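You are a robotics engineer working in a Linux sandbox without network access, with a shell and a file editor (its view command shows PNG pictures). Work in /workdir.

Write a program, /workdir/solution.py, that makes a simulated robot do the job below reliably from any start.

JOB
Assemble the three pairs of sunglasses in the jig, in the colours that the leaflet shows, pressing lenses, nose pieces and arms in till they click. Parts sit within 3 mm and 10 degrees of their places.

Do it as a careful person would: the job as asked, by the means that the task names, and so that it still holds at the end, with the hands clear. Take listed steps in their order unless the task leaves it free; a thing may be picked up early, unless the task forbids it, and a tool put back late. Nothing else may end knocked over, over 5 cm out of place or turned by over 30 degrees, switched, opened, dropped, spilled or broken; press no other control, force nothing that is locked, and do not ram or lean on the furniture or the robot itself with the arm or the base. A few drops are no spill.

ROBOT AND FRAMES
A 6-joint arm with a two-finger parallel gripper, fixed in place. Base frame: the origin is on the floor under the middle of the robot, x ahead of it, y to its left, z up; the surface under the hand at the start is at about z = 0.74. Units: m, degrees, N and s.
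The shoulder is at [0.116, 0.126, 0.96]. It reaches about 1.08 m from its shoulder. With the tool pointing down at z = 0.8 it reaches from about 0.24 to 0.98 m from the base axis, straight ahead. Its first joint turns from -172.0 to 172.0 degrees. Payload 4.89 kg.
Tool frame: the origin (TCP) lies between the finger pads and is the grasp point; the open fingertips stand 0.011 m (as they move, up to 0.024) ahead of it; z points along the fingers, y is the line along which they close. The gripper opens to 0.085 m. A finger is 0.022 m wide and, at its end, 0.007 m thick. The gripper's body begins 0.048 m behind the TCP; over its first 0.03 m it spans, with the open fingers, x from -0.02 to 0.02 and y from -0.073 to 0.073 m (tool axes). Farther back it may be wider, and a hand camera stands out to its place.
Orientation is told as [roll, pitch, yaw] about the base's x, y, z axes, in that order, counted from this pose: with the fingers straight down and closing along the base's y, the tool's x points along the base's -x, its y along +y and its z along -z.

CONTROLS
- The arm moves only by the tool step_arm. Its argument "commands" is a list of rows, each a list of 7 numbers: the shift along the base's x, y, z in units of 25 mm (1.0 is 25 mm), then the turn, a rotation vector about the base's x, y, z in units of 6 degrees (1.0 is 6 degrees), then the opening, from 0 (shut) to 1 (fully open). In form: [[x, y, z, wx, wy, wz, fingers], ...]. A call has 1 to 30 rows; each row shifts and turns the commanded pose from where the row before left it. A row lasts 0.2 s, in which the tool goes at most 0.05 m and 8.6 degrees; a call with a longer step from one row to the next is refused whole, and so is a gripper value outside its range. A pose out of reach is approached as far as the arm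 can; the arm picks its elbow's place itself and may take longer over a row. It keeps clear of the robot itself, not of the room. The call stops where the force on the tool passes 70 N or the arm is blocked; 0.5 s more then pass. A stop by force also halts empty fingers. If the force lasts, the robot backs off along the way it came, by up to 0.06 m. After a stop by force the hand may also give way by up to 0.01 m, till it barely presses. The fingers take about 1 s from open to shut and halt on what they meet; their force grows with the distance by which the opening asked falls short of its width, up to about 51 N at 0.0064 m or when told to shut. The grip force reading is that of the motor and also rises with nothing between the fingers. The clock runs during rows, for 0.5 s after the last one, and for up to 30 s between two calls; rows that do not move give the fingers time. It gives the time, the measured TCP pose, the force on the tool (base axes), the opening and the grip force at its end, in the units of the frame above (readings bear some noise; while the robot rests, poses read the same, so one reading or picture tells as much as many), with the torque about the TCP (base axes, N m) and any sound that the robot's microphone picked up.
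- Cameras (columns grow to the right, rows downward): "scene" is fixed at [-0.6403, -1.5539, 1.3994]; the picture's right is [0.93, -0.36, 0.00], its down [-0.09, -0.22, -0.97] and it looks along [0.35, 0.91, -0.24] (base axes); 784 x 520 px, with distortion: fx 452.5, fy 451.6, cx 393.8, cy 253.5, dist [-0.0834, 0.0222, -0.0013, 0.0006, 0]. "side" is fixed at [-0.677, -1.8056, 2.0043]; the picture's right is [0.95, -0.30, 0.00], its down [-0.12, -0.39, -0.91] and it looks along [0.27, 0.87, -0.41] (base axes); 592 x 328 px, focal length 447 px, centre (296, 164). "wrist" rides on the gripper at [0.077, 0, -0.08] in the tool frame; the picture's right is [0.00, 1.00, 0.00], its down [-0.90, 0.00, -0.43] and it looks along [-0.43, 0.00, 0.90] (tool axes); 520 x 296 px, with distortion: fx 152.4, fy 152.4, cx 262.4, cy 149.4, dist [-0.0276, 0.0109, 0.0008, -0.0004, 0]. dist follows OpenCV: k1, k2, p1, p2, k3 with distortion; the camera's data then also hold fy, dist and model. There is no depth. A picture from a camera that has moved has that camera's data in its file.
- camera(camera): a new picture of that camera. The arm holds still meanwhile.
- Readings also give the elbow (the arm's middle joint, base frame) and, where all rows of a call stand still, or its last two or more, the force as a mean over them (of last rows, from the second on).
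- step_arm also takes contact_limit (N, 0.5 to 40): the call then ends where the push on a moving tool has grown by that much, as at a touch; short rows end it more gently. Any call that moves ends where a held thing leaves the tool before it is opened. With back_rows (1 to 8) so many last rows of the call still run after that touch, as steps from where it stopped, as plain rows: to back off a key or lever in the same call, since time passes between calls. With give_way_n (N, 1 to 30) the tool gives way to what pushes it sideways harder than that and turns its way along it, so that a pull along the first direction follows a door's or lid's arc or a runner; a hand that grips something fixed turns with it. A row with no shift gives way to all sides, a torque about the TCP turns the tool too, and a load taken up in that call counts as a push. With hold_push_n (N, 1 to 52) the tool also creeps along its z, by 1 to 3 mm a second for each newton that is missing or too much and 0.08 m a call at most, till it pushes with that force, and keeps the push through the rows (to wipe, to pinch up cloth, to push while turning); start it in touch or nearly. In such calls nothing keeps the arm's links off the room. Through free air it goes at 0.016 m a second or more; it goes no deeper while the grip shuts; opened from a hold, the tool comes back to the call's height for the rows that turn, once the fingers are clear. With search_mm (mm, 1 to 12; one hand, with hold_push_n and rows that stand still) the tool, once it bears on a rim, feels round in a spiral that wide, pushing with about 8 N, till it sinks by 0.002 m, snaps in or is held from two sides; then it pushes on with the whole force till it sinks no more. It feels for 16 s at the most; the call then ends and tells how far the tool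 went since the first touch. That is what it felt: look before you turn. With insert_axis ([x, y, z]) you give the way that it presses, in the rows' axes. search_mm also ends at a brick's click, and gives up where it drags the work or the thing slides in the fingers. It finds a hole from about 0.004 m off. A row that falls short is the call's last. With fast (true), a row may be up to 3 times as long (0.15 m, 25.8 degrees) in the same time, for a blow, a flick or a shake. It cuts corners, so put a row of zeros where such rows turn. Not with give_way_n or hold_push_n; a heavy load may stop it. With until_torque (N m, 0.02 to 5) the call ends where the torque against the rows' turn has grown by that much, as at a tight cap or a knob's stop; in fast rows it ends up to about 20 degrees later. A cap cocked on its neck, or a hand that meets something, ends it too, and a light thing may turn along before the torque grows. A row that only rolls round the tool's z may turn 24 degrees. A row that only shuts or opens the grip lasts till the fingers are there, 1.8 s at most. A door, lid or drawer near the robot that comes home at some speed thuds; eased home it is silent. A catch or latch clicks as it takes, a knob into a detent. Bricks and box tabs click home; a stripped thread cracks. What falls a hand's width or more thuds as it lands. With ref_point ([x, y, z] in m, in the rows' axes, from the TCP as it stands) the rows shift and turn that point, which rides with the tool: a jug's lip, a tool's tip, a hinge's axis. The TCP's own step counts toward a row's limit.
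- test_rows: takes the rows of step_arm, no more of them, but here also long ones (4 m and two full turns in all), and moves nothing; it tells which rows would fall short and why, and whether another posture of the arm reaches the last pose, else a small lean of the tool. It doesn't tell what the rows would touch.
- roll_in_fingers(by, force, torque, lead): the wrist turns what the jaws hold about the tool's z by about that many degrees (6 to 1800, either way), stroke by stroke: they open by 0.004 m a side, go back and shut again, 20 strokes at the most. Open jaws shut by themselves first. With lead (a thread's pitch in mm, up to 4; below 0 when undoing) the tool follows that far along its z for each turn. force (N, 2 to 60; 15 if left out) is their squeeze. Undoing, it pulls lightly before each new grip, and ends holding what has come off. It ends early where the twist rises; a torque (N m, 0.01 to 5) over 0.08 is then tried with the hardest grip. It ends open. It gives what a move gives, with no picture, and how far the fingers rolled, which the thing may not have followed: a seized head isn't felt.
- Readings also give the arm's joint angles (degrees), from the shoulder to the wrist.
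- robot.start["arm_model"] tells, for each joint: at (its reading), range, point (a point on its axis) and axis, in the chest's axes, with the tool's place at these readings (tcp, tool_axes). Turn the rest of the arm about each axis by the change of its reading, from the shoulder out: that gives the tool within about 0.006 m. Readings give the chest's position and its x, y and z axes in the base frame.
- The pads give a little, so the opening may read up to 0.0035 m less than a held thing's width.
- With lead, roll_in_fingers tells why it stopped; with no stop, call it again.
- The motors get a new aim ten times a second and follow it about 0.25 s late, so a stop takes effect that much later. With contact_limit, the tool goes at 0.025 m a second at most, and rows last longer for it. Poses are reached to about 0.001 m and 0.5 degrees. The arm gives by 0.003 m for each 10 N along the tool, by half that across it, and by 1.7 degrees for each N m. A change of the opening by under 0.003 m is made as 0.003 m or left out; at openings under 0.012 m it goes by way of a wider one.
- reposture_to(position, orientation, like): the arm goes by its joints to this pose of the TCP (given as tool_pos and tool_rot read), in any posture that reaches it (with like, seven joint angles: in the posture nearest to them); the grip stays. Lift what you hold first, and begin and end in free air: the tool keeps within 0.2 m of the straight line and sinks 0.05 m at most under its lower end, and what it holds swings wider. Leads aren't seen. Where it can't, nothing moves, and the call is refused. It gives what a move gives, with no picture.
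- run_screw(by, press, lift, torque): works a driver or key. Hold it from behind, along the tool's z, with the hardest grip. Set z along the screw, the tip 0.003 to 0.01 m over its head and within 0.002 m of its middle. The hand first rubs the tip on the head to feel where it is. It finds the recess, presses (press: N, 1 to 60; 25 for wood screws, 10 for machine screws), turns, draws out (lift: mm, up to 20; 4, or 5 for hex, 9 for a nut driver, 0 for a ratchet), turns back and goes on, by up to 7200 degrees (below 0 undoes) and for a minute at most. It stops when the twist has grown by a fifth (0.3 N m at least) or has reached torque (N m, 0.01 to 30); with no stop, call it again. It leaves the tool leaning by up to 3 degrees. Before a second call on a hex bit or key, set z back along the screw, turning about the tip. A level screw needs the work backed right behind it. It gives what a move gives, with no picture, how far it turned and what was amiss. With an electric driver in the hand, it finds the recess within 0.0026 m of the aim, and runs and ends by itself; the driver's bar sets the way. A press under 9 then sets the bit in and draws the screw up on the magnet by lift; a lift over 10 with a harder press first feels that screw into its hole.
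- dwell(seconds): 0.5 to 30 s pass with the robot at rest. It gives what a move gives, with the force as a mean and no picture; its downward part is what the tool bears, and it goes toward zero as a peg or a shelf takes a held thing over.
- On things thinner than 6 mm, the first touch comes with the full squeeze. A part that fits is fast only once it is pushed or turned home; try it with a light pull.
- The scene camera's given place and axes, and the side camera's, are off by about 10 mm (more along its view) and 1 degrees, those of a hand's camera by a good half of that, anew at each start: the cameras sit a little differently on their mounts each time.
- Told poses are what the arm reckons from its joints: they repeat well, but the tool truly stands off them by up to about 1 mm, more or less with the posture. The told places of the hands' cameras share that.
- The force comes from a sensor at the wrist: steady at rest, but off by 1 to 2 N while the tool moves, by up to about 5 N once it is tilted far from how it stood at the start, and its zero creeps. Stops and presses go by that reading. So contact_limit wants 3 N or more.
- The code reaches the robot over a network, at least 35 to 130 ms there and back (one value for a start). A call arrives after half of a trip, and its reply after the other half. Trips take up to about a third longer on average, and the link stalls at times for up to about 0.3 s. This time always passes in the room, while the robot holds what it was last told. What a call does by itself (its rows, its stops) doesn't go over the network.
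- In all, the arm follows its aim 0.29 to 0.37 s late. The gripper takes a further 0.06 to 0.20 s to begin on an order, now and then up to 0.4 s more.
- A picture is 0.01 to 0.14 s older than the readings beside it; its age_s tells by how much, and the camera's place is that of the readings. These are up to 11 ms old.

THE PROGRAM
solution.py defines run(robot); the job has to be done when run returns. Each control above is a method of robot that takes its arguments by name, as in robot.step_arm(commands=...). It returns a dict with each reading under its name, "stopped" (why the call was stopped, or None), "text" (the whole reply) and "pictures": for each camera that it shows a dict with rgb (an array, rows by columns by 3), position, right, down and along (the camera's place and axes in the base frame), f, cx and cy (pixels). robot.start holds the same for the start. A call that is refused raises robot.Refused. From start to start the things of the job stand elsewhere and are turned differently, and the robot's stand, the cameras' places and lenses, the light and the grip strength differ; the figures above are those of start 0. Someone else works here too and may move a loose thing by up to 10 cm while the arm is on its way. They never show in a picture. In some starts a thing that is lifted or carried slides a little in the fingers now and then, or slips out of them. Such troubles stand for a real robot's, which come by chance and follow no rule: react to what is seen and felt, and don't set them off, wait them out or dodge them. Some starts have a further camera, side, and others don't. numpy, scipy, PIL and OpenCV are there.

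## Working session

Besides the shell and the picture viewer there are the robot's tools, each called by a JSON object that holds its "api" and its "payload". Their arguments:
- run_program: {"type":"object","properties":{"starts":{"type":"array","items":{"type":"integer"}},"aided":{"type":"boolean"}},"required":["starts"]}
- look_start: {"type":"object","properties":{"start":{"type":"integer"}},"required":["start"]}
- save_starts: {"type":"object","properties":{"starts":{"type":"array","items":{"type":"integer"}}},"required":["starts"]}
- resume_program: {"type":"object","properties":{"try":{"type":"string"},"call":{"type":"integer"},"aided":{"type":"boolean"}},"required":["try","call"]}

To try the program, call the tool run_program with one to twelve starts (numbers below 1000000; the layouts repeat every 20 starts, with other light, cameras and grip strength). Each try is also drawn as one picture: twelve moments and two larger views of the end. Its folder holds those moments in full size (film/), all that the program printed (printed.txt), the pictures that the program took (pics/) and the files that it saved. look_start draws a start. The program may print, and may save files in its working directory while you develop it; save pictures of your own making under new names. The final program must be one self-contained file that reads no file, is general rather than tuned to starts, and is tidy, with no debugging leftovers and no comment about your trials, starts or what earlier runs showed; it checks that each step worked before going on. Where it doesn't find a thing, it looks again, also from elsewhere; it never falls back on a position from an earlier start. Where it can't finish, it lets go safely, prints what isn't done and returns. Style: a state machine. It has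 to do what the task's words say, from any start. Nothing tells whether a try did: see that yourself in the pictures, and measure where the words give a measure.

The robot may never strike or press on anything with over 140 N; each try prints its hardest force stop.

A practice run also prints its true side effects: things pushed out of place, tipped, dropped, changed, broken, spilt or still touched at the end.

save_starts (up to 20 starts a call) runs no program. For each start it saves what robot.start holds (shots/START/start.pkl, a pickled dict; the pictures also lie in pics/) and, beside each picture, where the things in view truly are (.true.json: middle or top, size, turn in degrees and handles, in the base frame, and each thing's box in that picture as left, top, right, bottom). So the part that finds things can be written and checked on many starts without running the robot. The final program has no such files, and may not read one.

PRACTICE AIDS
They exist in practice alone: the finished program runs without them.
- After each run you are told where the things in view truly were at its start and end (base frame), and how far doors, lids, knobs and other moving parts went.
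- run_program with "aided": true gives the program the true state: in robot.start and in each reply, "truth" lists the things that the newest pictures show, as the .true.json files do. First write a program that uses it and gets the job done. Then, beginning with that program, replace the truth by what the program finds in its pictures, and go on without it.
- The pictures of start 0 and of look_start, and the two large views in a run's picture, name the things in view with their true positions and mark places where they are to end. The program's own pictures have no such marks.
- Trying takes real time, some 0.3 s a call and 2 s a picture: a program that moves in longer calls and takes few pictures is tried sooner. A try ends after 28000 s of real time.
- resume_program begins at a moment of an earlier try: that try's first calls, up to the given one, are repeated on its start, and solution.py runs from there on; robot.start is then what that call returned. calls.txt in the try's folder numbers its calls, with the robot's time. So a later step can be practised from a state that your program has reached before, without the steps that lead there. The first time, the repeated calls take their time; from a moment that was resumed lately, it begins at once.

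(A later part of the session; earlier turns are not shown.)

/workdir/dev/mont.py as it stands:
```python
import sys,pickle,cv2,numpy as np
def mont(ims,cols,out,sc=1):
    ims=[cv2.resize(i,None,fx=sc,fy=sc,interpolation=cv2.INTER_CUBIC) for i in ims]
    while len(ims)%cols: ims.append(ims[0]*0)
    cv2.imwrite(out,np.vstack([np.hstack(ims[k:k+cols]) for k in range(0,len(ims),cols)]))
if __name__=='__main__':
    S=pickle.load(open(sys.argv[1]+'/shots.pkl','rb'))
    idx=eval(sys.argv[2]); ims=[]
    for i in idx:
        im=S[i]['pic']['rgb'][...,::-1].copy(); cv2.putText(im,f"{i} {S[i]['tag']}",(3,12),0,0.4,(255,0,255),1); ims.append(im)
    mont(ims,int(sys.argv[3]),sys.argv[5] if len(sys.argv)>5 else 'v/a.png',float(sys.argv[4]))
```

View /workdir/v/a.png

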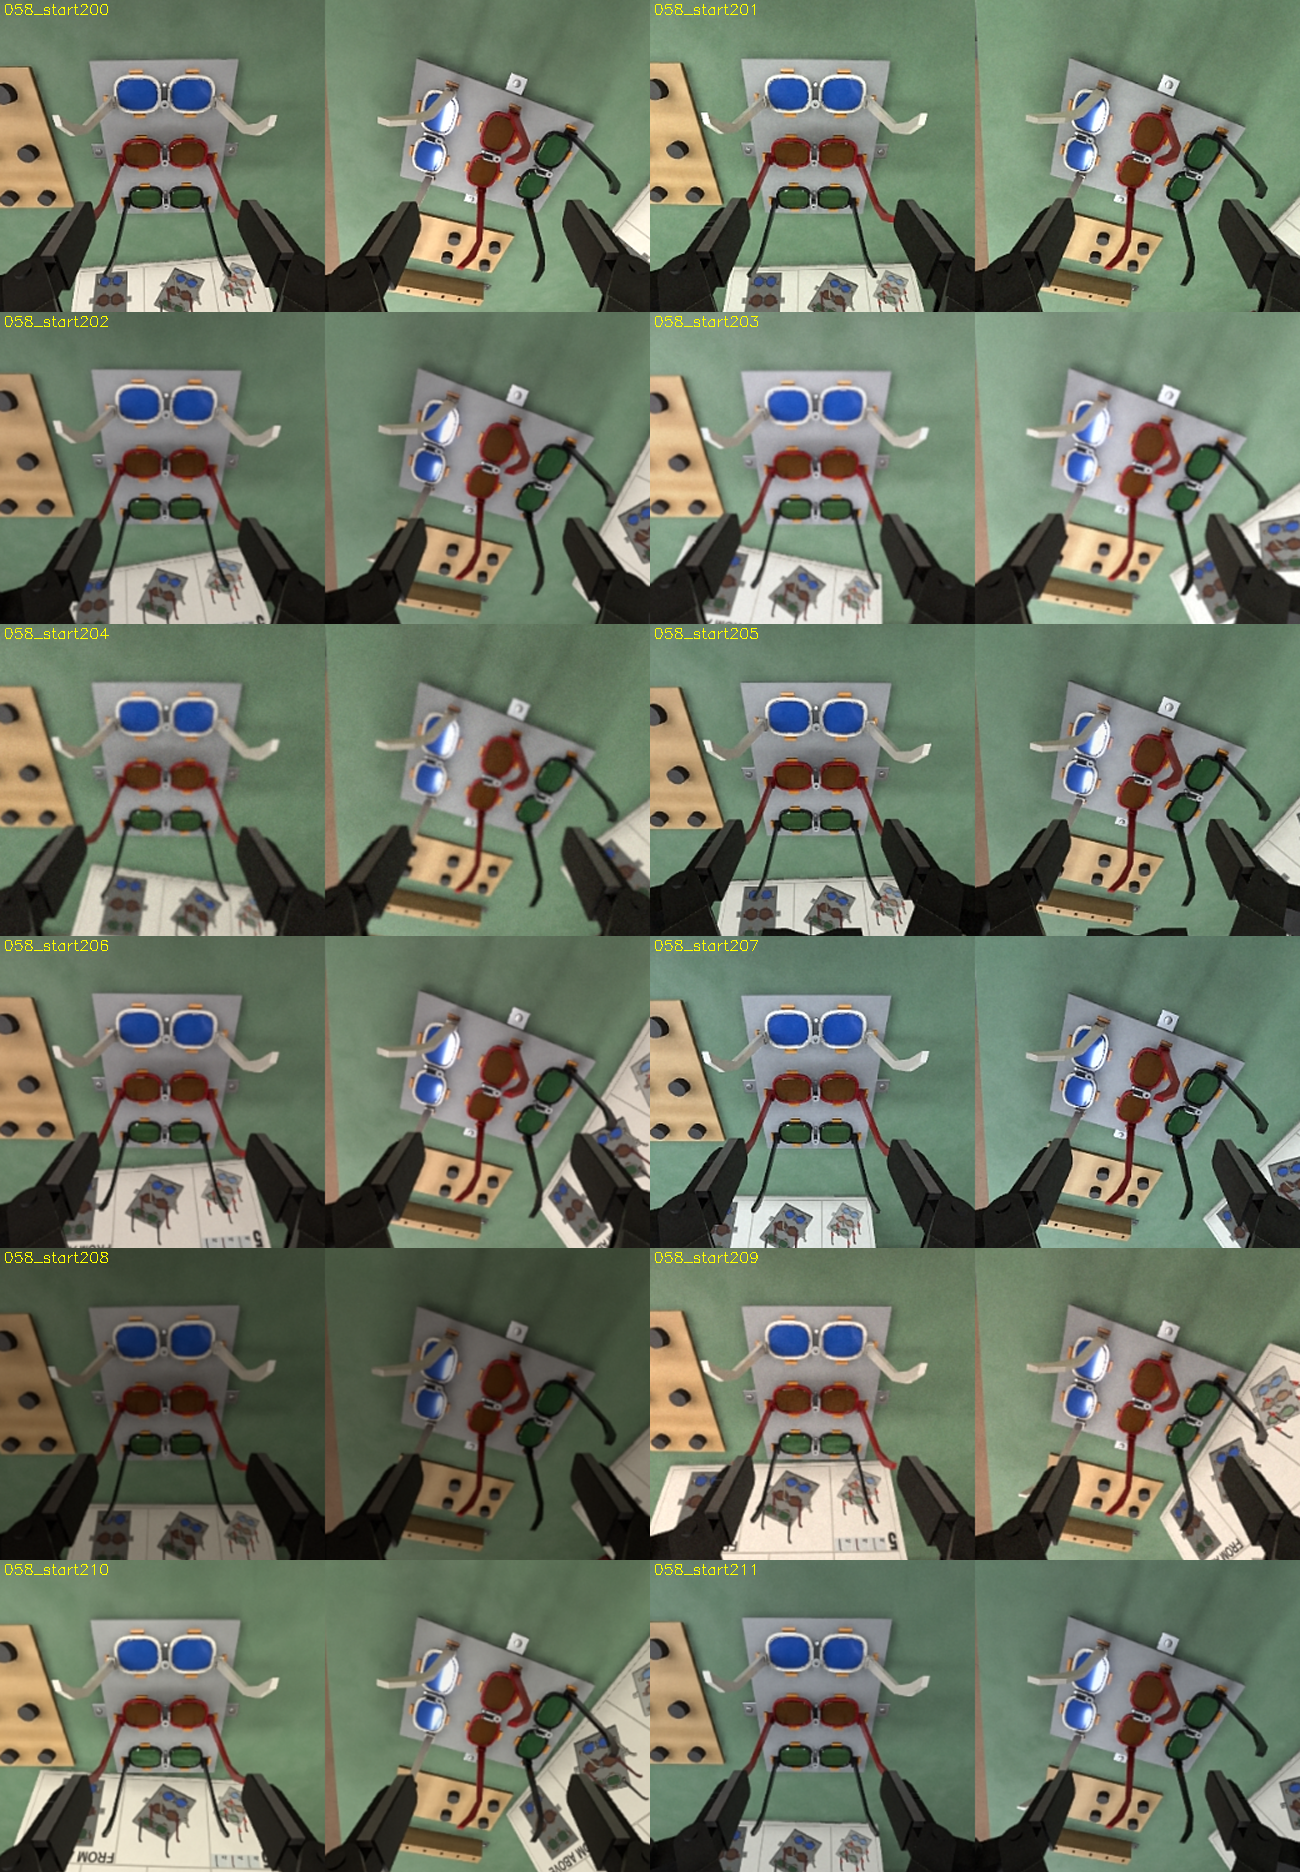

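View /workdir/runs/058_start207/film.png

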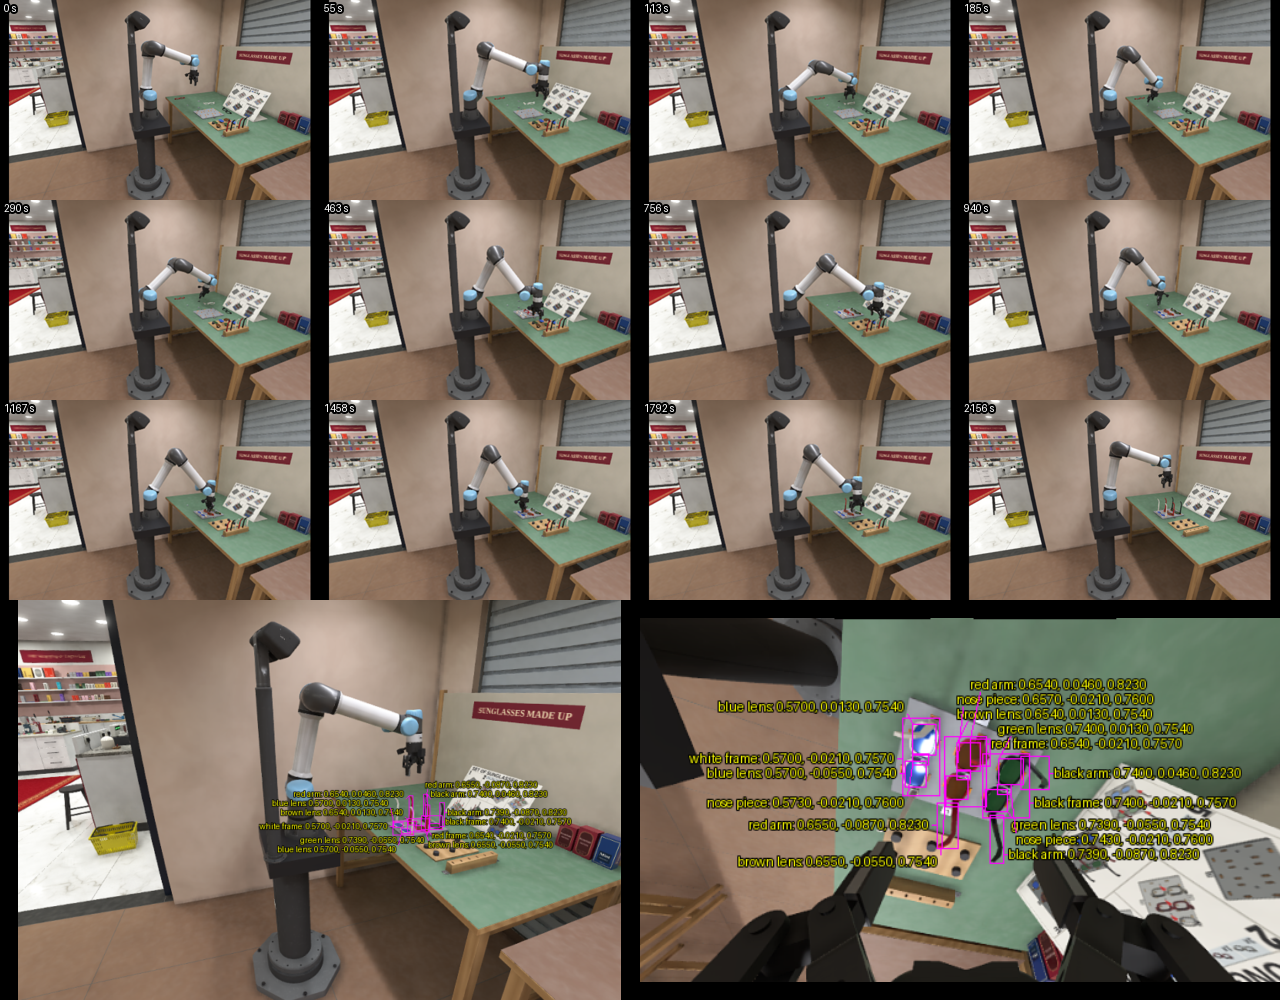

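{"api": "run_program", "payload": {"starts": [212,213,214,215,216,217,218,219,3329,47015,500004,777007]}}

```text
start 212: the program ran to its end; ended at 1286 s after 851 calls; force stops 1, the hardest at 70 N; side effects: none; picture: runs/059_start212/film.png
truly, at the start (base frame, m): black frame middle [0.744, 0.279, 0.747], turned 94.0 degrees; red frame middle [0.613, 0.208, 0.747], turned -54.0 degrees; white frame middle [0.905, 0.173, 0.747], turned -161.0 degrees; green lens middle [0.61, -0.317, 0.763], turned -93.0 degrees; green lens middle [0.7, -0.388, 0.763], turned -90.0 degrees; brown lens middle [0.617, -0.394, 0.763], turned -94.0 degrees; brown lens middle [0.785, -0.323, 0.763], turned -90.0 degrees; blue lens middle [0.7, -0.323, 0.763], turned -90.0 degrees; blue lens middle [0.778, -0.399, 0.763], turned -86.0 degrees; nose piece middle [0.619, 0.018, 0.745], turned -92.0 degrees; nose piece middle [0.86, -0.094, 0.745], turned -88.0 degrees; nose piece middle [0.721, 0.025, 0.745], turned -152.0 degrees; black arm middle [0.76, -0.511, 0.814], turned 0.0 degrees; black arm middle [0.64, -0.511, 0.814], turned 0.0 degrees; red arm middle [0.6, -0.511, 0.814], turned 0.0 degrees; red arm middle [0.72, -0.511, 0.814], turned 0.0 degrees
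truly, at the end (base frame, m): black frame middle [0.79, -0.121, 0.757], turned -90.0 degrees; red frame middle [0.705, -0.121, 0.757], turned -90.0 degrees; white frame middle [0.62, -0.12, 0.757], turned -91.0 degrees; green lens middle [0.79, -0.155, 0.754], turned -89.0 degrees; green lens middle [0.79, -0.087, 0.754], turned -89.0 degrees; brown lens middle [0.705, -0.087, 0.754], turned -90.0 degrees; brown lens middle [0.705, -0.155, 0.754], turned -90.0 degrees; blue lens middle [0.62, -0.086, 0.754], turned -90.0 degrees; blue lens middle [0.619, -0.154, 0.754], turned -91.0 degrees; nose piece middle [0.623, -0.121, 0.76], turned -90.0 degrees; nose piece middle [0.793, -0.121, 0.76], turned -90.0 degrees; nose piece middle [0.708, -0.121, 0.76], turned -90.0 degrees; black arm middle [0.79, -0.188, 0.823], turned -90.0 degrees; black arm middle [0.79, -0.054, 0.823], turned -90.0 degrees; red arm middle [0.705, -0.054, 0.823], turned -90.0 degrees; red arm middle [0.704, -0.188, 0.823], turned -91.0 degrees
All three pairs are assembled.

start 213: the program ran to its end; ended at 1461 s after 923 calls; force stops 1, the hardest at 70 N; side effects: none; picture: runs/059_start213/film.png
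truly, at the start (base frame, m): black frame middle [0.56, 0.198, 0.747], turned -172.0 degrees; red frame middle [0.519, -0.016, 0.747], turned 58.0 degrees; white frame middle [0.801, 0.153, 0.747], turned -20.0 degrees; green lens middle [0.565, -0.323, 0.763], turned -90.0 degrees; green lens middle [0.651, -0.395, 0.763], turned -92.0 degrees; brown lens middle [0.555, -0.397, 0.763], turned -87.0 degrees; brown lens middle [0.735, -0.323, 0.763], turned -90.0 degrees; blue lens middle [0.65, -0.323, 0.763], turned -90.0 degrees; blue lens middle [0.734, -0.401, 0.763], turned -90.0 degrees; nose piece middle [0.8, 0.297, 0.745], turned -92.0 degrees; nose piece middle [0.565, 0.353, 0.745], turned -101.0 degrees; nose piece middle [0.63, 0.292, 0.745], turned 157.0 degrees; black arm middle [0.71, -0.511, 0.814], turned 0.0 degrees; black arm middle [0.59, -0.511, 0.814], turned 0.0 degrees; red arm middle [0.55, -0.511, 0.814], turned 0.0 degrees; red arm middle [0.67, -0.511, 0.814], turned 0.0 degrees
truly, at the end (base frame, m): black frame middle [0.74, -0.121, 0.757], turned -89.0 degrees; red frame middle [0.655, -0.121, 0.757], turned -90.0 degrees; white frame middle [0.57, -0.12, 0.757], turned -91.0 degrees; green lens middle [0.739, -0.087, 0.754], turned -90.0 degrees; green lens middle [0.741, -0.155, 0.754], turned -87.0 degrees; brown lens middle [0.656, -0.155, 0.754], turned -92.0 degrees; brown lens middle [0.655, -0.087, 0.754], turned -89.0 degrees; blue lens middle [0.571, -0.086, 0.754], turned -90.0 degrees; blue lens middle [0.57, -0.154, 0.754], turned -89.0 degrees; nose piece middle [0.573, -0.12, 0.76], turned -90.0 degrees; nose piece middle [0.743, -0.121, 0.76], turned -88.0 degrees; nose piece middle [0.658, -0.121, 0.76],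 turned -88.0 degrees; black arm middle [0.741, -0.188, 0.823], turned -90.0 degrees; black arm middle [0.739, -0.054, 0.823], turned -88.0 degrees; red arm middle [0.655, -0.054, 0.823], turned -89.0 degrees; red arm middle [0.656, -0.188, 0.823], turned -89.0 degrees
All three pairs are assembled.

start 214: the program ran to its end; ended at 1782 s after 1076 calls; force stops 1, the hardest at 70 N; side effects: none; picture: runs/059_start214/film.png
truly, at the start (base frame, m): black frame middle [0.586, 0.478, 0.747], turned -155.0 degrees; red frame middle [0.828, 0.28, 0.747], turned -18.0 degrees; white frame middle [0.593, 0.146, 0.747], turned 76.0 degrees; green lens middle [0.615, -0.223, 0.763], turned -90.0 degrees; green lens middle [0.675, -0.298, 0.757], turned -89.0 degrees; brown lens middle [0.615, -0.288, 0.763], turned -90.0 degrees; brown lens middle [0.779, -0.213, 0.763], turned -87.0 degrees; blue lens middle [0.695, -0.223, 0.763], turned -80.0 degrees; blue lens middle [0.753, -0.297, 0.749], turned -86.0 degrees; nose piece middle [0.853, 0.086, 0.745], turned 29.0 degrees; nose piece middle [0.543, 0.362, 0.745], turned 107.0 degrees; nose piece middle [0.513, 0.072, 0.745], turned 82.0 degrees; black arm middle [0.76, -0.411, 0.814], turned 0.0 degrees; black arm middle [0.64, -0.411, 0.814], turned 0.0 degrees; red arm middle [0.6, -0.411, 0.814], turned 0.0 degrees; red arm middle [0.72, -0.411, 0.814], turned 0.0 degrees
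truly, at the end (base frame, m): black frame middle [0.791, -0.021, 0.757], turned -90.0 degrees; red frame middle [0.705, -0.021, 0.757], turned -89.0 degrees; white frame middle [0.619, -0.021, 0.757], turned -90.0 degrees; green lens middle [0.79, 0.013, 0.754], turned -90.0 degrees; green lens middle [0.791, -0.055, 0.754], turned -87.0 degrees; brown lens middle [0.706, -0.055, 0.754], turned -91.0 degrees; brown lens middle [0.705, 0.013, 0.754], turned -89.0 degrees; blue lens middle [0.619, -0.055, 0.754], turned -90.0 degrees; blue lens middle [0.619, 0.013, 0.754], turned -90.0 degrees; nose piece middle [0.793, -0.021, 0.76], turned -90.0 degrees; nose piece middle [0.622, -0.021, 0.76], turned -90.0 degrees; nose piece middle [0.708, -0.021, 0.76], turned -89.0 degrees; black arm middle [0.791, -0.087, 0.823], turned -90.0 degrees; black arm middle [0.79, 0.046, 0.823], turned -89.0 degrees; red arm middle [0.705, 0.046, 0.823], turned -89.0 degrees; red arm middle [0.706, -0.088, 0.823], turned -89.0 degrees
All three pairs are assembled.

start 215: the program ran to its end; ended at 2215 s after 1359 calls; force stops 0; side effects: none; picture: runs/059_start215/film.png
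truly, at the start (base frame, m): black frame middle [0.596, 0.123, 0.747], turned 178.0 degrees; red frame middle [0.642, 0.503, 0.747], turned -135.0 degrees; white frame middle [0.793, 0.223, 0.747], turned -109.0 degrees; green lens middle [0.515, -0.222, 0.763], turned -90.0 degrees; green lens middle [0.576, -0.297, 0.757], turned -90.0 degrees; brown lens middle [0.515, -0.296, 0.763], turned -80.0 degrees; brown lens middle [0.685, -0.222, 0.763], turned -90.0 degrees; blue lens middle [0.596, -0.219, 0.763], turned -96.0 degrees; blue lens middle [0.685, -0.287, 0.763], turned -90.0 degrees; nose piece middle [0.549, 0.271, 0.745], turned -28.0 degrees; nose piece middle [0.62, 0.321, 0.745], turned 114.0 degrees; nose piece middle [0.414, 0.174, 0.745], turned -158.0 degrees; black arm middle [0.66, -0.411, 0.814], turned 0.0 degrees; black arm middle [0.54, -0.411, 0.814], turned 0.0 degrees; red arm middle [0.5, -0.411, 0.814], turned 0.0 degrees; red arm middle [0.62, -0.411, 0.814], turned 0.0 degrees
truly, at the end (base frame, m): black frame middle [0.69, -0.021, 0.757], turned -90.0 degrees; red frame middle [0.605, -0.021, 0.757], turned -90.0 degrees; white frame middle [0.52, -0.02, 0.757], turned -90.0 degrees; green lens middle [0.69, 0.013, 0.754], turned -88.0 degrees; green lens middle [0.69, -0.055, 0.754], turned -89.0 degrees; brown lens middle [0.605, 0.013, 0.754], turned -89.0 degrees; brown lens middle [0.605, -0.055, 0.754], turned -92.0 degrees; blue lens middle [0.52, 0.014, 0.754], turned -90.0 degrees; blue lens middle [0.52, -0.054, 0.754], turned -90.0 degrees; nose piece middle [0.693, -0.021, 0.76], turned -90.0 degrees; nose piece middle [0.523, -0.02, 0.76], turned -87.0 degrees; nose piece middle [0.607, -0.021, 0.76], turned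 -89.0 degrees; black arm middle [0.69, -0.087, 0.823], turned -90.0 degrees; black arm middle [0.69, 0.046, 0.823], turned -89.0 degrees; red arm middle [0.605, 0.046, 0.823], turned -89.0 degrees; red arm middle [0.605, -0.088, 0.823], turned -89.0 degrees
white frame of pair 1: a move was stopped: stopped in row 1: the held thing left the tool; the commanded pose is now the measured one
white arm of pair 1: a move was stopped: stopped in row 11: the held thing left the tool; the commanded pose is now the measured one
white arm of pair 1: it slipped out of the fingers
black arm of pair 3: it didn't click
black arm of pair 3: it didn't click
black arm of pair 3: it is no longer where it was
All three pairs are assembled.

start 216: the program ran to its end; ended at 1288 s after 858 calls; force stops 0; side effects: none; picture: runs/059_start216/film.png
truly, at the start (base frame, m): black frame middle [0.71, 0.105, 0.747], turned 92.0 degrees; red frame middle [0.629, 0.104, 0.747], turned -83.0 degrees; white frame middle [0.8, 0.279, 0.747], turned -131.0 degrees; green lens middle [0.615, -0.323, 0.763], turned -90.0 degrees; green lens middle [0.707, -0.395, 0.763], turned -77.0 degrees; brown lens middle [0.619, -0.397, 0.763], turned -90.0 degrees; brown lens middle [0.787, -0.319, 0.763], turned -95.0 degrees; blue lens middle [0.703, -0.312, 0.763], turned -97.0 degrees; blue lens middle [0.785, -0.39, 0.763], turned -94.0 degrees; nose piece middle [0.528, 0.104, 0.745], turned -63.0 degrees; nose piece middle [0.504, 0.178, 0.745], turned -31.0 degrees; nose piece middle [0.546, -0.1, 0.745], turned -117.0 degrees; black arm middle [0.76, -0.511, 0.814], turned 0.0 degrees; black arm middle [0.64, -0.511, 0.814], turned 0.0 degrees; red arm middle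 [0.6, -0.511, 0.814], turned 0.0 degrees; red arm middle [0.72, -0.511, 0.814], turned 0.0 degrees
truly, at the end (base frame, m): black frame middle [0.79, -0.121, 0.757], turned -89.0 degrees; red frame middle [0.704, -0.119, 0.757], turned -90.0 degrees; white frame middle [0.619, -0.12, 0.757], turned -90.0 degrees; green lens middle [0.79, -0.087, 0.754], turned -89.0 degrees; green lens middle [0.791, -0.155, 0.754], turned -88.0 degrees; brown lens middle [0.704, -0.085, 0.754], turned -90.0 degrees; brown lens middle [0.704, -0.153, 0.754], turned -90.0 degrees; blue lens middle [0.619, -0.154, 0.754], turned -89.0 degrees; blue lens middle [0.62, -0.086, 0.754], turned -89.0 degrees; nose piece middle [0.622, -0.12, 0.76], turned -90.0 degrees; nose piece middle [0.793, -0.12, 0.76], turned -91.0 degrees; nose piece middle [0.707, -0.119, 0.76], turned -90.0 degrees; black arm middle [0.791, -0.187, 0.823], turned -90.0 degrees; black arm middle [0.789, -0.054, 0.823], turned -89.0 degrees; red arm middle [0.704, -0.053, 0.823], turned -89.0 degrees; red arm middle [0.704, -0.186, 0.823], turned -90.0 degrees
All three pairs are assembled.

start 217: the program ran to its end; ended at 1376 s after 858 calls; force stops 0; side effects: none; picture: runs/059_start217/film.png
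truly, at the start (base frame, m): black frame middle [0.793, 0.077, 0.747], turned -40.0 degrees; red frame middle [0.612, 0.28, 0.747], turned -31.0 degrees; white frame middle [0.872, -0.184, 0.747], turned 77.0 degrees; green lens middle [0.61, -0.365, 0.763], turned -87.0 degrees; green lens middle [0.691, -0.449, 0.762], turned -88.0 degrees; brown lens middle [0.616, -0.436, 0.763], turned -83.0 degrees; brown lens middle [0.787, -0.369, 0.763], turned -90.0 degrees; blue lens middle [0.693, -0.361, 0.763], turned -96.0 degrees; blue lens middle [0.78, -0.447, 0.763], turned -83.0 degrees; nose piece middle [0.687, 0.038, 0.745], turned -10.0 degrees; nose piece middle [0.637, -0.006, 0.745], turned 75.0 degrees; nose piece middle [0.662, 0.121, 0.745], turned -21.0 degrees; black arm middle [0.76, -0.561, 0.814], turned 0.0 degrees; black arm middle [0.64, -0.561, 0.814], turned 0.0 degrees; red arm middle [0.6, -0.561, 0.814], turned 0.0 degrees; red arm middle [0.72, -0.561, 0.814], turned 0.0 degrees
truly, at the end (base frame, m): black frame middle [0.79, -0.17, 0.757], turned -89.0 degrees; red frame middle [0.705, -0.169, 0.757], turned -90.0 degrees; white frame middle [0.62, -0.17, 0.757], turned -89.0 degrees; green lens middle [0.789, -0.136, 0.754], turned -92.0 degrees; green lens middle [0.79, -0.204, 0.754], turned -88.0 degrees; brown lens middle [0.705, -0.135, 0.754], turned -90.0 degrees; brown lens middle [0.705, -0.203, 0.754], turned -91.0 degrees; blue lens middle [0.621, -0.204, 0.754], turned -89.0 degrees; blue lens middle [0.619, -0.136, 0.754], turned -88.0 degrees; nose piece middle [0.793, -0.17, 0.76], turned -90.0 degrees; nose piece middle [0.708, -0.169, 0.76], turned -90.0 degrees; nose piece middle [0.623, -0.17, 0.76], turned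 -89.0 degrees; black arm middle [0.791, -0.237, 0.823], turned -90.0 degrees; black arm middle [0.789, -0.103, 0.823], turned -89.0 degrees; red arm middle [0.705, -0.103, 0.823], turned -90.0 degrees; red arm middle [0.705, -0.236, 0.823], turned -90.0 degrees
All three pairs are assembled.

start 218: the program ran to its end; ended at 2487 s after 1766 calls; force stops 2, the hardest at 70 N; side effects: none; picture: runs/059_start218/film.png
truly, at the start (base frame, m): black frame middle [0.617, 0.235, 0.747], turned -77.0 degrees; red frame middle [0.474, 0.212, 0.747], turned -35.0 degrees; white frame middle [0.745, 0.114, 0.747], turned -172.0 degrees; green lens middle [0.515, -0.223, 0.763], turned -90.0 degrees; green lens middle [0.6, -0.288, 0.763], turned -90.0 degrees; brown lens middle [0.511, -0.291, 0.763], turned -85.0 degrees; brown lens middle [0.685, -0.223, 0.763], turned -90.0 degrees; blue lens middle [0.574, -0.21, 0.757], turned -97.0 degrees; blue lens middle [0.685, -0.288, 0.763], turned -90.0 degrees; nose piece middle [0.469, -0.008, 0.745], turned 4.0 degrees; nose piece middle [0.655, 0.392, 0.745], turned 72.0 degrees; black arm middle [0.66, -0.411, 0.814], turned 0.0 degrees; black arm middle [0.54, -0.411, 0.814], turned 0.0 degrees; red arm middle [0.5, -0.411, 0.814], turned 0.0 degrees; red arm middle [0.62, -0.411, 0.814], turned 0.0 degrees; white arm middle [0.58, -0.411, 0.814], turned 0.0 degrees
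truly, at the end (base frame, m): black frame middle [0.69, -0.021, 0.757], turned -89.0 degrees; red frame middle [0.592, -0.019, 0.759], turned -97.0 degrees; white frame middle [0.52, -0.021, 0.757], turned -90.0 degrees; green lens middle [0.689, 0.013, 0.754], turned -90.0 degrees; green lens middle [0.69, -0.055, 0.754], turned -88.0 degrees; brown lens middle [0.596, 0.015, 0.756], turned -95.0 degrees; brown lens middle [0.588, -0.053, 0.756], turned -96.0 degrees; blue lens middle [0.52, -0.055, 0.754], turned -90.0 degrees; blue lens middle [0.52, 0.013, 0.754], turned -91.0 degrees; nose piece middle [0.523, -0.021, 0.76], turned -90.0 degrees; nose piece middle [0.595, -0.02, 0.762], turned -97.0 degrees; nose piece middle [0.693, -0.021, 0.76], turned -89.0 degrees; black arm middle [0.691, -0.088, 0.823], turned -90.0 degrees; black arm middle [0.689, 0.046, 0.823], turned -88.0 degrees; red arm middle [0.607, 0.046, 0.825], turned -96.0 degrees; red arm middle [0.616, -0.391, 0.835], turned 1.0 degrees
black frame of pair 3: a move was stopped: stopped in row 2: the held thing left the tool; the commanded pose is now the measured one
red arm of pair 2: it doesn't go into its seat
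red arm of pair 2: it didn't click
red arm of pair 2: a move was stopped: stopped in row 6: the held thing left the tool; the commanded pose is now the measured one
red arm of pair 2: it didn't click
red arm of pair 2: it doesn't go into its seat
red arm of pair 2: it didn't click
red arm of pair 2: it didn't click
red arm of pair 2: it didn't click
red arm of pair 2: it didn't click
red arm of pair 2: it didn't click
red arm of pair 2: it didn't click
red arm of pair 2: it didn't click
red arm of pair 2: it didn't click
Not done: red arm of pair 2

start 219: the program ran to its end; ended at 1312 s after 882 calls; force stops 0; side effects: none; picture: runs/059_start219/film.png
truly, at the start (base frame, m): black frame middle [0.837, 0.404, 0.747], turned -74.0 degrees; red frame middle [0.622, 0.162, 0.747], turned 6.0 degrees; white frame middle [0.658, 0.09, 0.747], turned 180.0 degrees; green lens middle [0.673, -0.263, 0.763], turned -85.0 degrees; green lens middle [0.74, -0.347, 0.763], turned -81.0 degrees; brown lens middle [0.67, -0.341, 0.763], turned -96.0 degrees; brown lens middle [0.835, -0.273, 0.763], turned -90.0 degrees; blue lens middle [0.746, -0.277, 0.763], turned -85.0 degrees; blue lens middle [0.835, -0.338, 0.763], turned -90.0 degrees; nose piece middle [0.764, 0.245, 0.745], turned -117.0 degrees; nose piece middle [0.808, 0.287, 0.745], turned -167.0 degrees; nose piece middle [0.915, 0.132, 0.745], turned 49.0 degrees; black arm middle [0.81, -0.461, 0.814], turned 0.0 degrees; black arm middle [0.69, -0.461, 0.814], turned 0.0 degrees; red arm middle [0.65, -0.461, 0.814], turned 0.0 degrees; red arm middle [0.77, -0.461, 0.814], turned 0.0 degrees
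truly, at the end (base frame, m): black frame middle [0.839, -0.07, 0.757], turned -90.0 degrees; red frame middle [0.754, -0.071, 0.757], turned -90.0 degrees; white frame middle [0.67, -0.07, 0.757], turned -91.0 degrees; green lens middle [0.839, -0.036, 0.754], turned -90.0 degrees; green lens middle [0.839, -0.104, 0.754], turned -92.0 degrees; brown lens middle [0.754, -0.037, 0.754], turned -88.0 degrees; brown lens middle [0.754, -0.105, 0.754], turned -90.0 degrees; blue lens middle [0.669, -0.104, 0.754], turned -90.0 degrees; blue lens middle [0.67, -0.036, 0.754], turned -90.0 degrees; nose piece middle [0.757, -0.071, 0.76], turned -90.0 degrees; nose piece middle [0.673, -0.07, 0.76], turned -90.0 degrees; nose piece middle [0.842, -0.07, 0.76], turned -90.0 degrees; black arm middle [0.839, -0.137, 0.823], turned -90.0 degrees; black arm middle [0.839, -0.004, 0.823], turned -90.0 degrees; red arm middle [0.754, -0.004, 0.823], turned -90.0 degrees; red arm middle [0.754, -0.138, 0.823], turned -89.0 degrees
All three pairs are assembled.

start 3329: the program ran to its end; ended at 1262 s after 803 calls; force stops 1, the hardest at 70 N; side effects: none; picture: runs/059_start3329/film.png
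truly, at the start (base frame, m): black frame middle [0.583, -0.102, 0.747], turned -106.0 degrees; red frame middle [0.757, 0.083, 0.747], turned -71.0 degrees; white frame middle [0.704, 0.304, 0.747], turned -169.0 degrees; green lens middle [0.666, -0.314, 0.763], turned -100.0 degrees; green lens middle [0.75, -0.388, 0.763], turned -90.0 degrees; brown lens middle [0.671, -0.392, 0.763], turned -84.0 degrees; brown lens middle [0.835, -0.323, 0.763], turned -90.0 degrees; blue lens middle [0.75, -0.323, 0.763], turned -90.0 degrees; blue lens middle [0.835, -0.388, 0.763], turned -90.0 degrees; nose piece middle [0.662, 0.015, 0.745], turned 64.0 degrees; nose piece middle [0.621, 0.155, 0.745], turned 158.0 degrees; nose piece middle [0.79, 0.242, 0.745], turned -77.0 degrees; black arm middle [0.81, -0.511, 0.814], turned 0.0 degrees; black arm middle [0.69, -0.511, 0.814], turned 0.0 degrees; red arm middle [0.65, -0.511, 0.814], turned 0.0 degrees; red arm middle [0.77, -0.511, 0.814], turned 0.0 degrees
truly, at the end (base frame, m): black frame middle [0.84, -0.12, 0.757], turned -90.0 degrees; red frame middle [0.755, -0.121, 0.757], turned -89.0 degrees; white frame middle [0.671, -0.12, 0.757], turned -90.0 degrees; green lens middle [0.84, -0.154, 0.754], turned -92.0 degrees; green lens middle [0.84, -0.086, 0.754], turned -89.0 degrees; brown lens middle [0.755, -0.155, 0.754], turned -89.0 degrees; brown lens middle [0.754, -0.087, 0.754], turned -89.0 degrees; blue lens middle [0.671, -0.086, 0.754], turned -89.0 degrees; blue lens middle [0.671, -0.154, 0.754], turned -90.0 degrees; nose piece middle [0.758, -0.121, 0.76], turned -89.0 degrees; nose piece middle [0.674, -0.12, 0.76], turned -90.0 degrees; nose piece middle [0.843, -0.12, 0.76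], turned -89.0 degrees; black arm middle [0.84, -0.187, 0.823], turned -90.0 degrees; black arm middle [0.84, -0.054, 0.823], turned -89.0 degrees; red arm middle [0.754, -0.054, 0.823], turned -90.0 degrees; red arm middle [0.755, -0.188, 0.823], turned -89.0 degrees
All three pairs are assembled.

start 47015: the program ran to its end; ended at 1317 s after 864 calls; force stops 2, the hardest at 70 N; side effects: none; picture: runs/059_start47015/film.png
truly, at the start (base frame, m): black frame middle [0.596, 0.123, 0.747], turned 178.0 degrees; red frame middle [0.642, 0.503, 0.747], turned -135.0 degrees; white frame middle [0.793, 0.223, 0.747], turned -109.0 degrees; green lens middle [0.515, -0.222, 0.763], turned -90.0 degrees; green lens middle [0.576, -0.297, 0.757], turned -90.0 degrees; brown lens middle [0.515, -0.296, 0.763], turned -80.0 degrees; brown lens middle [0.685, -0.222, 0.763], turned -90.0 degrees; blue lens middle [0.596, -0.219, 0.763], turned -96.0 degrees; blue lens middle [0.685, -0.287, 0.763], turned -90.0 degrees; nose piece middle [0.549, 0.271, 0.745], turned -28.0 degrees; nose piece middle [0.62, 0.321, 0.745], turned 114.0 degrees; nose piece middle [0.414, 0.174, 0.745], turned -158.0 degrees; black arm middle [0.66, -0.411, 0.814], turned 0.0 degrees; black arm middle [0.54, -0.411, 0.814], turned 0.0 degrees; red arm middle [0.5, -0.411, 0.814], turned 0.0 degrees; red arm middle [0.62, -0.411, 0.814], turned 0.0 degrees
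truly, at the end (base frame, m): black frame middle [0.69, -0.021, 0.757], turned -90.0 degrees; red frame middle [0.605, -0.02, 0.757], turned -89.0 degrees; white frame middle [0.52, -0.021, 0.757], turned -90.0 degrees; green lens middle [0.69, 0.013, 0.754], turned -90.0 degrees; green lens middle [0.69, -0.055, 0.754], turned -90.0 degrees; brown lens middle [0.604, 0.014, 0.754], turned -88.0 degrees; brown lens middle [0.605, -0.054, 0.754], turned -89.0 degrees; blue lens middle [0.52, -0.055, 0.754], turned -92.0 degrees; blue lens middle [0.52, 0.013, 0.754], turned -90.0 degrees; nose piece middle [0.693, -0.021, 0.76], turned -90.0 degrees; nose piece middle [0.608, -0.02, 0.76], turned -89.0 degrees; nose piece middle [0.523, -0.021, 0.76], turned -90.0 degrees; black arm middle [0.69, -0.087, 0.823], turned -91.0 degrees; black arm middle [0.69, 0.046, 0.823], turned -90.0 degrees; red arm middle [0.604, 0.046, 0.823], turned -89.0 degrees; red arm middle [0.606, -0.087, 0.823], turned -90.0 degrees
black frame of pair 3: a move was stopped: stopped in row 3: the held thing left the tool; the commanded pose is now the measured one
All three pairs are assembled.

start 500004: the program ran to its end; ended at 1424 s after 877 calls; force stops 0; side effects: none; picture: runs/059_start500004/film.png
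truly, at the start (base frame, m): black frame middle [0.597, 0.203, 0.747], turned -89.0 degrees; red frame middle [0.503, 0.426, 0.747], turned -90.0 degrees; white frame middle [0.677, 0.093, 0.747], turned -87.0 degrees; green lens middle [0.544, -0.268, 0.756], turned -95.0 degrees; green lens middle [0.6, -0.337, 0.763], turned -90.0 degrees; brown lens middle [0.512, -0.337, 0.763], turned -83.0 degrees; brown lens middle [0.69, -0.265, 0.763], turned -92.0 degrees; blue lens middle [0.603, -0.264, 0.763], turned -83.0 degrees; blue lens middle [0.69, -0.344, 0.763], turned -86.0 degrees; nose piece middle [0.411, -0.047, 0.745], turned -59.0 degrees; nose piece middle [0.412, 0.282, 0.745], turned -100.0 degrees; nose piece middle [0.493, 0.228, 0.745], turned 33.0 degrees; black arm middle [0.66, -0.461, 0.814], turned 0.0 degrees; black arm middle [0.54, -0.461, 0.814], turned 0.0 degrees; red arm middle [0.5, -0.461, 0.814], turned 0.0 degrees; red arm middle [0.62, -0.461, 0.814], turned 0.0 degrees
truly, at the end (base frame, m): black frame middle [0.69, -0.071, 0.757], turned -90.0 degrees; red frame middle [0.605, -0.071, 0.757], turned -90.0 degrees; white frame middle [0.52, -0.071, 0.757], turned -90.0 degrees; green lens middle [0.69, -0.105, 0.754], turned -90.0 degrees; green lens middle [0.69, -0.037, 0.754], turned -90.0 degrees; brown lens middle [0.605, -0.037, 0.754], turned -90.0 degrees; brown lens middle [0.606, -0.105, 0.754], turned -89.0 degrees; blue lens middle [0.52, -0.105, 0.754], turned -90.0 degrees; blue lens middle [0.52, -0.037, 0.754], turned -89.0 degrees; nose piece middle [0.608, -0.071, 0.76], turned -89.0 degrees; nose piece middle [0.523, -0.07, 0.76], turned -92.0 degrees; nose piece middle [0.693, -0.071, 0.76], turned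 -90.0 degrees; black arm middle [0.69, -0.137, 0.823], turned -90.0 degrees; black arm middle [0.69, -0.004, 0.823], turned -89.0 degrees; red arm middle [0.605, -0.004, 0.823], turned -89.0 degrees; red arm middle [0.606, -0.138, 0.823], turned -89.0 degrees
All three pairs are assembled.

start 777007: the program ran to its end; ended at 3001 s after 1904 calls; force stops 1, the hardest at 70 N; side effects: none; picture: runs/059_start777007/film.png
truly, at the start (base frame, m): black frame middle [0.877, -0.033, 0.747], turned -101.0 degrees; red frame middle [0.571, 0.501, 0.747], turned -176.0 degrees; white frame middle [0.834, 0.217, 0.747], turned -9.0 degrees; green lens middle [0.596, -0.21, 0.749], turned -91.0 degrees; green lens middle [0.649, -0.293, 0.763], turned -102.0 degrees; brown lens middle [0.572, -0.282, 0.763], turned -106.0 degrees; brown lens middle [0.713, -0.215, 0.758], turned -89.0 degrees; blue lens middle [0.65, -0.222, 0.763], turned -90.0 degrees; blue lens middle [0.735, -0.288, 0.763], turned -90.0 degrees; nose piece middle [0.644, 0.143, 0.745], turned 55.0 degrees; nose piece middle [0.558, 0.246, 0.745], turned -16.0 degrees; nose piece middle [0.755, 0.32, 0.745], turned 56.0 degrees; black arm middle [0.71, -0.411, 0.814], turned 0.0 degrees; black arm middle [0.59, -0.411, 0.814], turned 0.0 degrees; red arm middle [0.55, -0.411, 0.814], turned 0.0 degrees; red arm middle [0.67, -0.411, 0.814], turned 0.0 degrees
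truly, at the end (base frame, m): black frame middle [0.74, -0.021, 0.757], turned -90.0 degrees; red frame middle [0.655, -0.021, 0.757], turned -91.0 degrees; white frame middle [0.57, -0.02, 0.757], turned -91.0 degrees; green lens middle [0.741, -0.055, 0.754], turned -88.0 degrees; green lens middle [0.74, 0.013, 0.755], turned -89.0 degrees; brown lens middle [0.655, 0.013, 0.754], turned -89.0 degrees; brown lens middle [0.654, -0.055, 0.754], turned -90.0 degrees; blue lens middle [0.569, -0.054, 0.754], turned -89.0 degrees; blue lens middle [0.57, 0.014, 0.754], turned -91.0 degrees; nose piece middle [0.658, -0.021, 0.76], turned -90.0 degrees; nose piece middle [0.743, -0.021, 0.76], turned -90.0 degrees; nose piece middle [0.573, -0.02, 0.76], turned -90.0 degrees; black arm middle [0.741, -0.088, 0.823], turned -90.0 degrees; black arm middle [0.74, 0.046, 0.823], turned -90.0 degrees; red arm middle [0.655, 0.046, 0.823], turned -90.0 degrees; red arm middle [0.654, -0.087, 0.823], turned -91.0 degrees
white frame of pair 1: a move was stopped: stopped in row 13: the held thing left the tool; the commanded pose is now the measured one
green lens of pair 3: a move was stopped: stopped in row 1: the held thing left the tool; the commanded pose is now the measured one
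green lens of pair 3: the fingers missed it
green lens of pair 3: the fingers missed it
green lens of pair 3: it is no longer where it was
green lens of pair 3: it is not to be found
green lens of pair 3: it is no longer where it was
green lens of pair 3: the fingers missed it
green lens of pair 3: the fingers missed it
green lens of pair 3: the fingers missed it
green lens of pair 3: the fingers missed it
green lens of pair 3: the fingers missed it
green lens of pair 3: the fingers missed it
green lens of pair 3: the fingers missed it
green lens of pair 3: it is no longer where it was
green lens of pair 3: the fingers missed it
green lens of pair 3: the fingers missed it
green lens of pair 3: the fingers missed it
green lens of pair 3: it is no longer where it was
red arm of pair 2: a move was stopped: stopped in row 14: the held thing left the tool; the commanded pose is now the measured one
red arm of pair 2: it slipped out of the fingers
Not done: green lens of pair 3
```

```bash
cd /workdir && cat dev/load.py | head -60; head -5 runs/058_start200/calls.txt; grep -i -c "click\|snap" runs/058_start200/calls.txt; ls runs/058_start200/pics | head -24; ls runs/058_start200/pics | tail -4
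```

```text
import glob,pickle,sys,time
import numpy as np
np.set_printoptions(precision=2,suppress=True,linewidth=170)
for _f in sorted(glob.glob('/workdir/src/*.py')): exec(compile(open(_f).read(),_f,'exec'))
from mont import mont
def tool_of(s):
    T=np.eye(4);T[:3,:3]=s['R'];T[:3,3]=s['p']*1000;return T
def views_of(run,corr=np.eye(4),tag=None):
    return [View(s['pic'],tool_of(s),s['opening']*1000,corr) for s in pickle.load(open(f'/workdir/runs/{run}/shots.pkl','rb')) if tag is None or s['tag']==tag]
def desc(T): return f"{T[:3,3]} yaw {yaw_of(T):.1f} tilt {tilt_of(T):.1f}"
def overlay(view,items,size=300,half=None):
    uv=[view.project(apply(p,s.edges_from(apply(inverse(p),view.pose[:3,3]))[0])) for s,p in items]
    a=np.vstack(uv); c=(a.min(0)+a.max(0))/2; half=half or np.ptp(a,axis=0).max()/2+8; k=size/2/half
    rgb=view.rgb*(0.6+0.4*view.free[...,None])+(1-view.free[...,None])*np.array([0,0,40])
    im=cv2.warpAffine(rgb[...,::-1].clip(0,255).astype(np.uint8),np.array([[k,0,size/2-k*c[0]],[0,k,size/2-k*c[1]]]),(size,size),flags=cv2.INTER_CUBIC)
    for u,col in zip(uv,itertools.cycle([(255,0,255),(0,255,255),(255,255,0)])):
        for q in np.round((u-c)*k+size/2).astype(int):
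            if 0<=q[0]<size and 0<=q[1]<size: im[q[1],q[0]]=col
    return im
def shots(run):
    run=glob.glob(f'/workdir/runs/{run}')[0]; out=[]
    for name in sorted(glob.glob(run+'/shots*.pk')):
        with open(name,'rb') as f:
            while True:
                try: out.append(pickle.load(f))
                except EOFError: break
    return out
def vs(run,corr=None,tag=None):
    out=[]
    for n,s in enumerate(shots(run)):
        if tag is None or s['tag']==tag:
            v=View(s['pic'],tool_of(s),s['opening']*1000,s['corr'] if corr is None else corr); v.truth=s['truth']; v.tag=s['tag'].replace('/_view',''); v.n=n; out.append(v)
    return out
def bgr(v,txt=None):
    im=v.rgb[...,::-1].clip(0,255).astype(np.uint8).copy(); cv2.putText(im,txt or f"{v.n} {v.tag}",(3,12),0,0.4,(255,0,255),1); return im
def R(s): return f'01[123]_start{s}'
def things(V):
    T={}
    for v in V:
        for t in v.truth or []: T[t['name'],tuple(t['centre'])]=dict(t,c=np.array(t['centre'])*1000)
    return list(T.values())
def states(run):
    out=[]
    with open(glob.glob(f'/workdir/runs/{run}')[0]+'/states.pk','rb') as f:
        while True:
            try: out.append(pickle.load(f))
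            except EOFError: return out
class FakeRobot:
    class Refused(Exception): pass
    def __init__(s,n): s.start=pickle.load(open(f'/workdir/shots/{n%20}/start.pkl','rb'))
    def test_rows(s,**k): return dict(text='')
def machine(run,call):
    d=[d for d in states(run) if d['call']==call][-1]
    A=Assembly(FakeRobot(int(run.split('start')[1])))
    vars(A).update(d['own']); vars(A.bench).update(d['bench']); vars(A.hand).update(d['hand'])
    P = A.bench.parts = [_part(p) for p in d['parts']]
    A.tasks = [Task(**dict(t, kind=KINDS[t['kind']], fitted=_fitted(t, P, A.bench))) for t in d['tasks']]
    A.frames = {k: P[i] for k, i in d['frames'].items()}
    A.part = None if d['part'] is None else P[d['part']]; A.task = None if d['task'] is None else A.tasks[d['task']]
    A.grip = d['grip'] and Grip(**d['grip']); return A
1 1.1 s step_arm
2 2.5 s step_arm
3 2.5 s camera
4 5.8 s step_arm
5 11.3 s step_arm
0
000_scene.json
000_scene.png
000_side.json
000_side.png
000_wrist.json
000_wrist.png
003_wrist.json
003_wrist.png
008_wrist.json
008_wrist.png
010_wrist.json
010_wrist.png
013_wrist.json
013_wrist.png
015_wrist.json
015_wrist.png
018_wrist.json
018_wrist.png
020_wrist.json
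020_wrist.png
023_wrist.json
023_wrist.png
031_wrist.json
031_wrist.png
879_wrist.json
879_wrist.png
881_wrist.json
881_wrist.png
```

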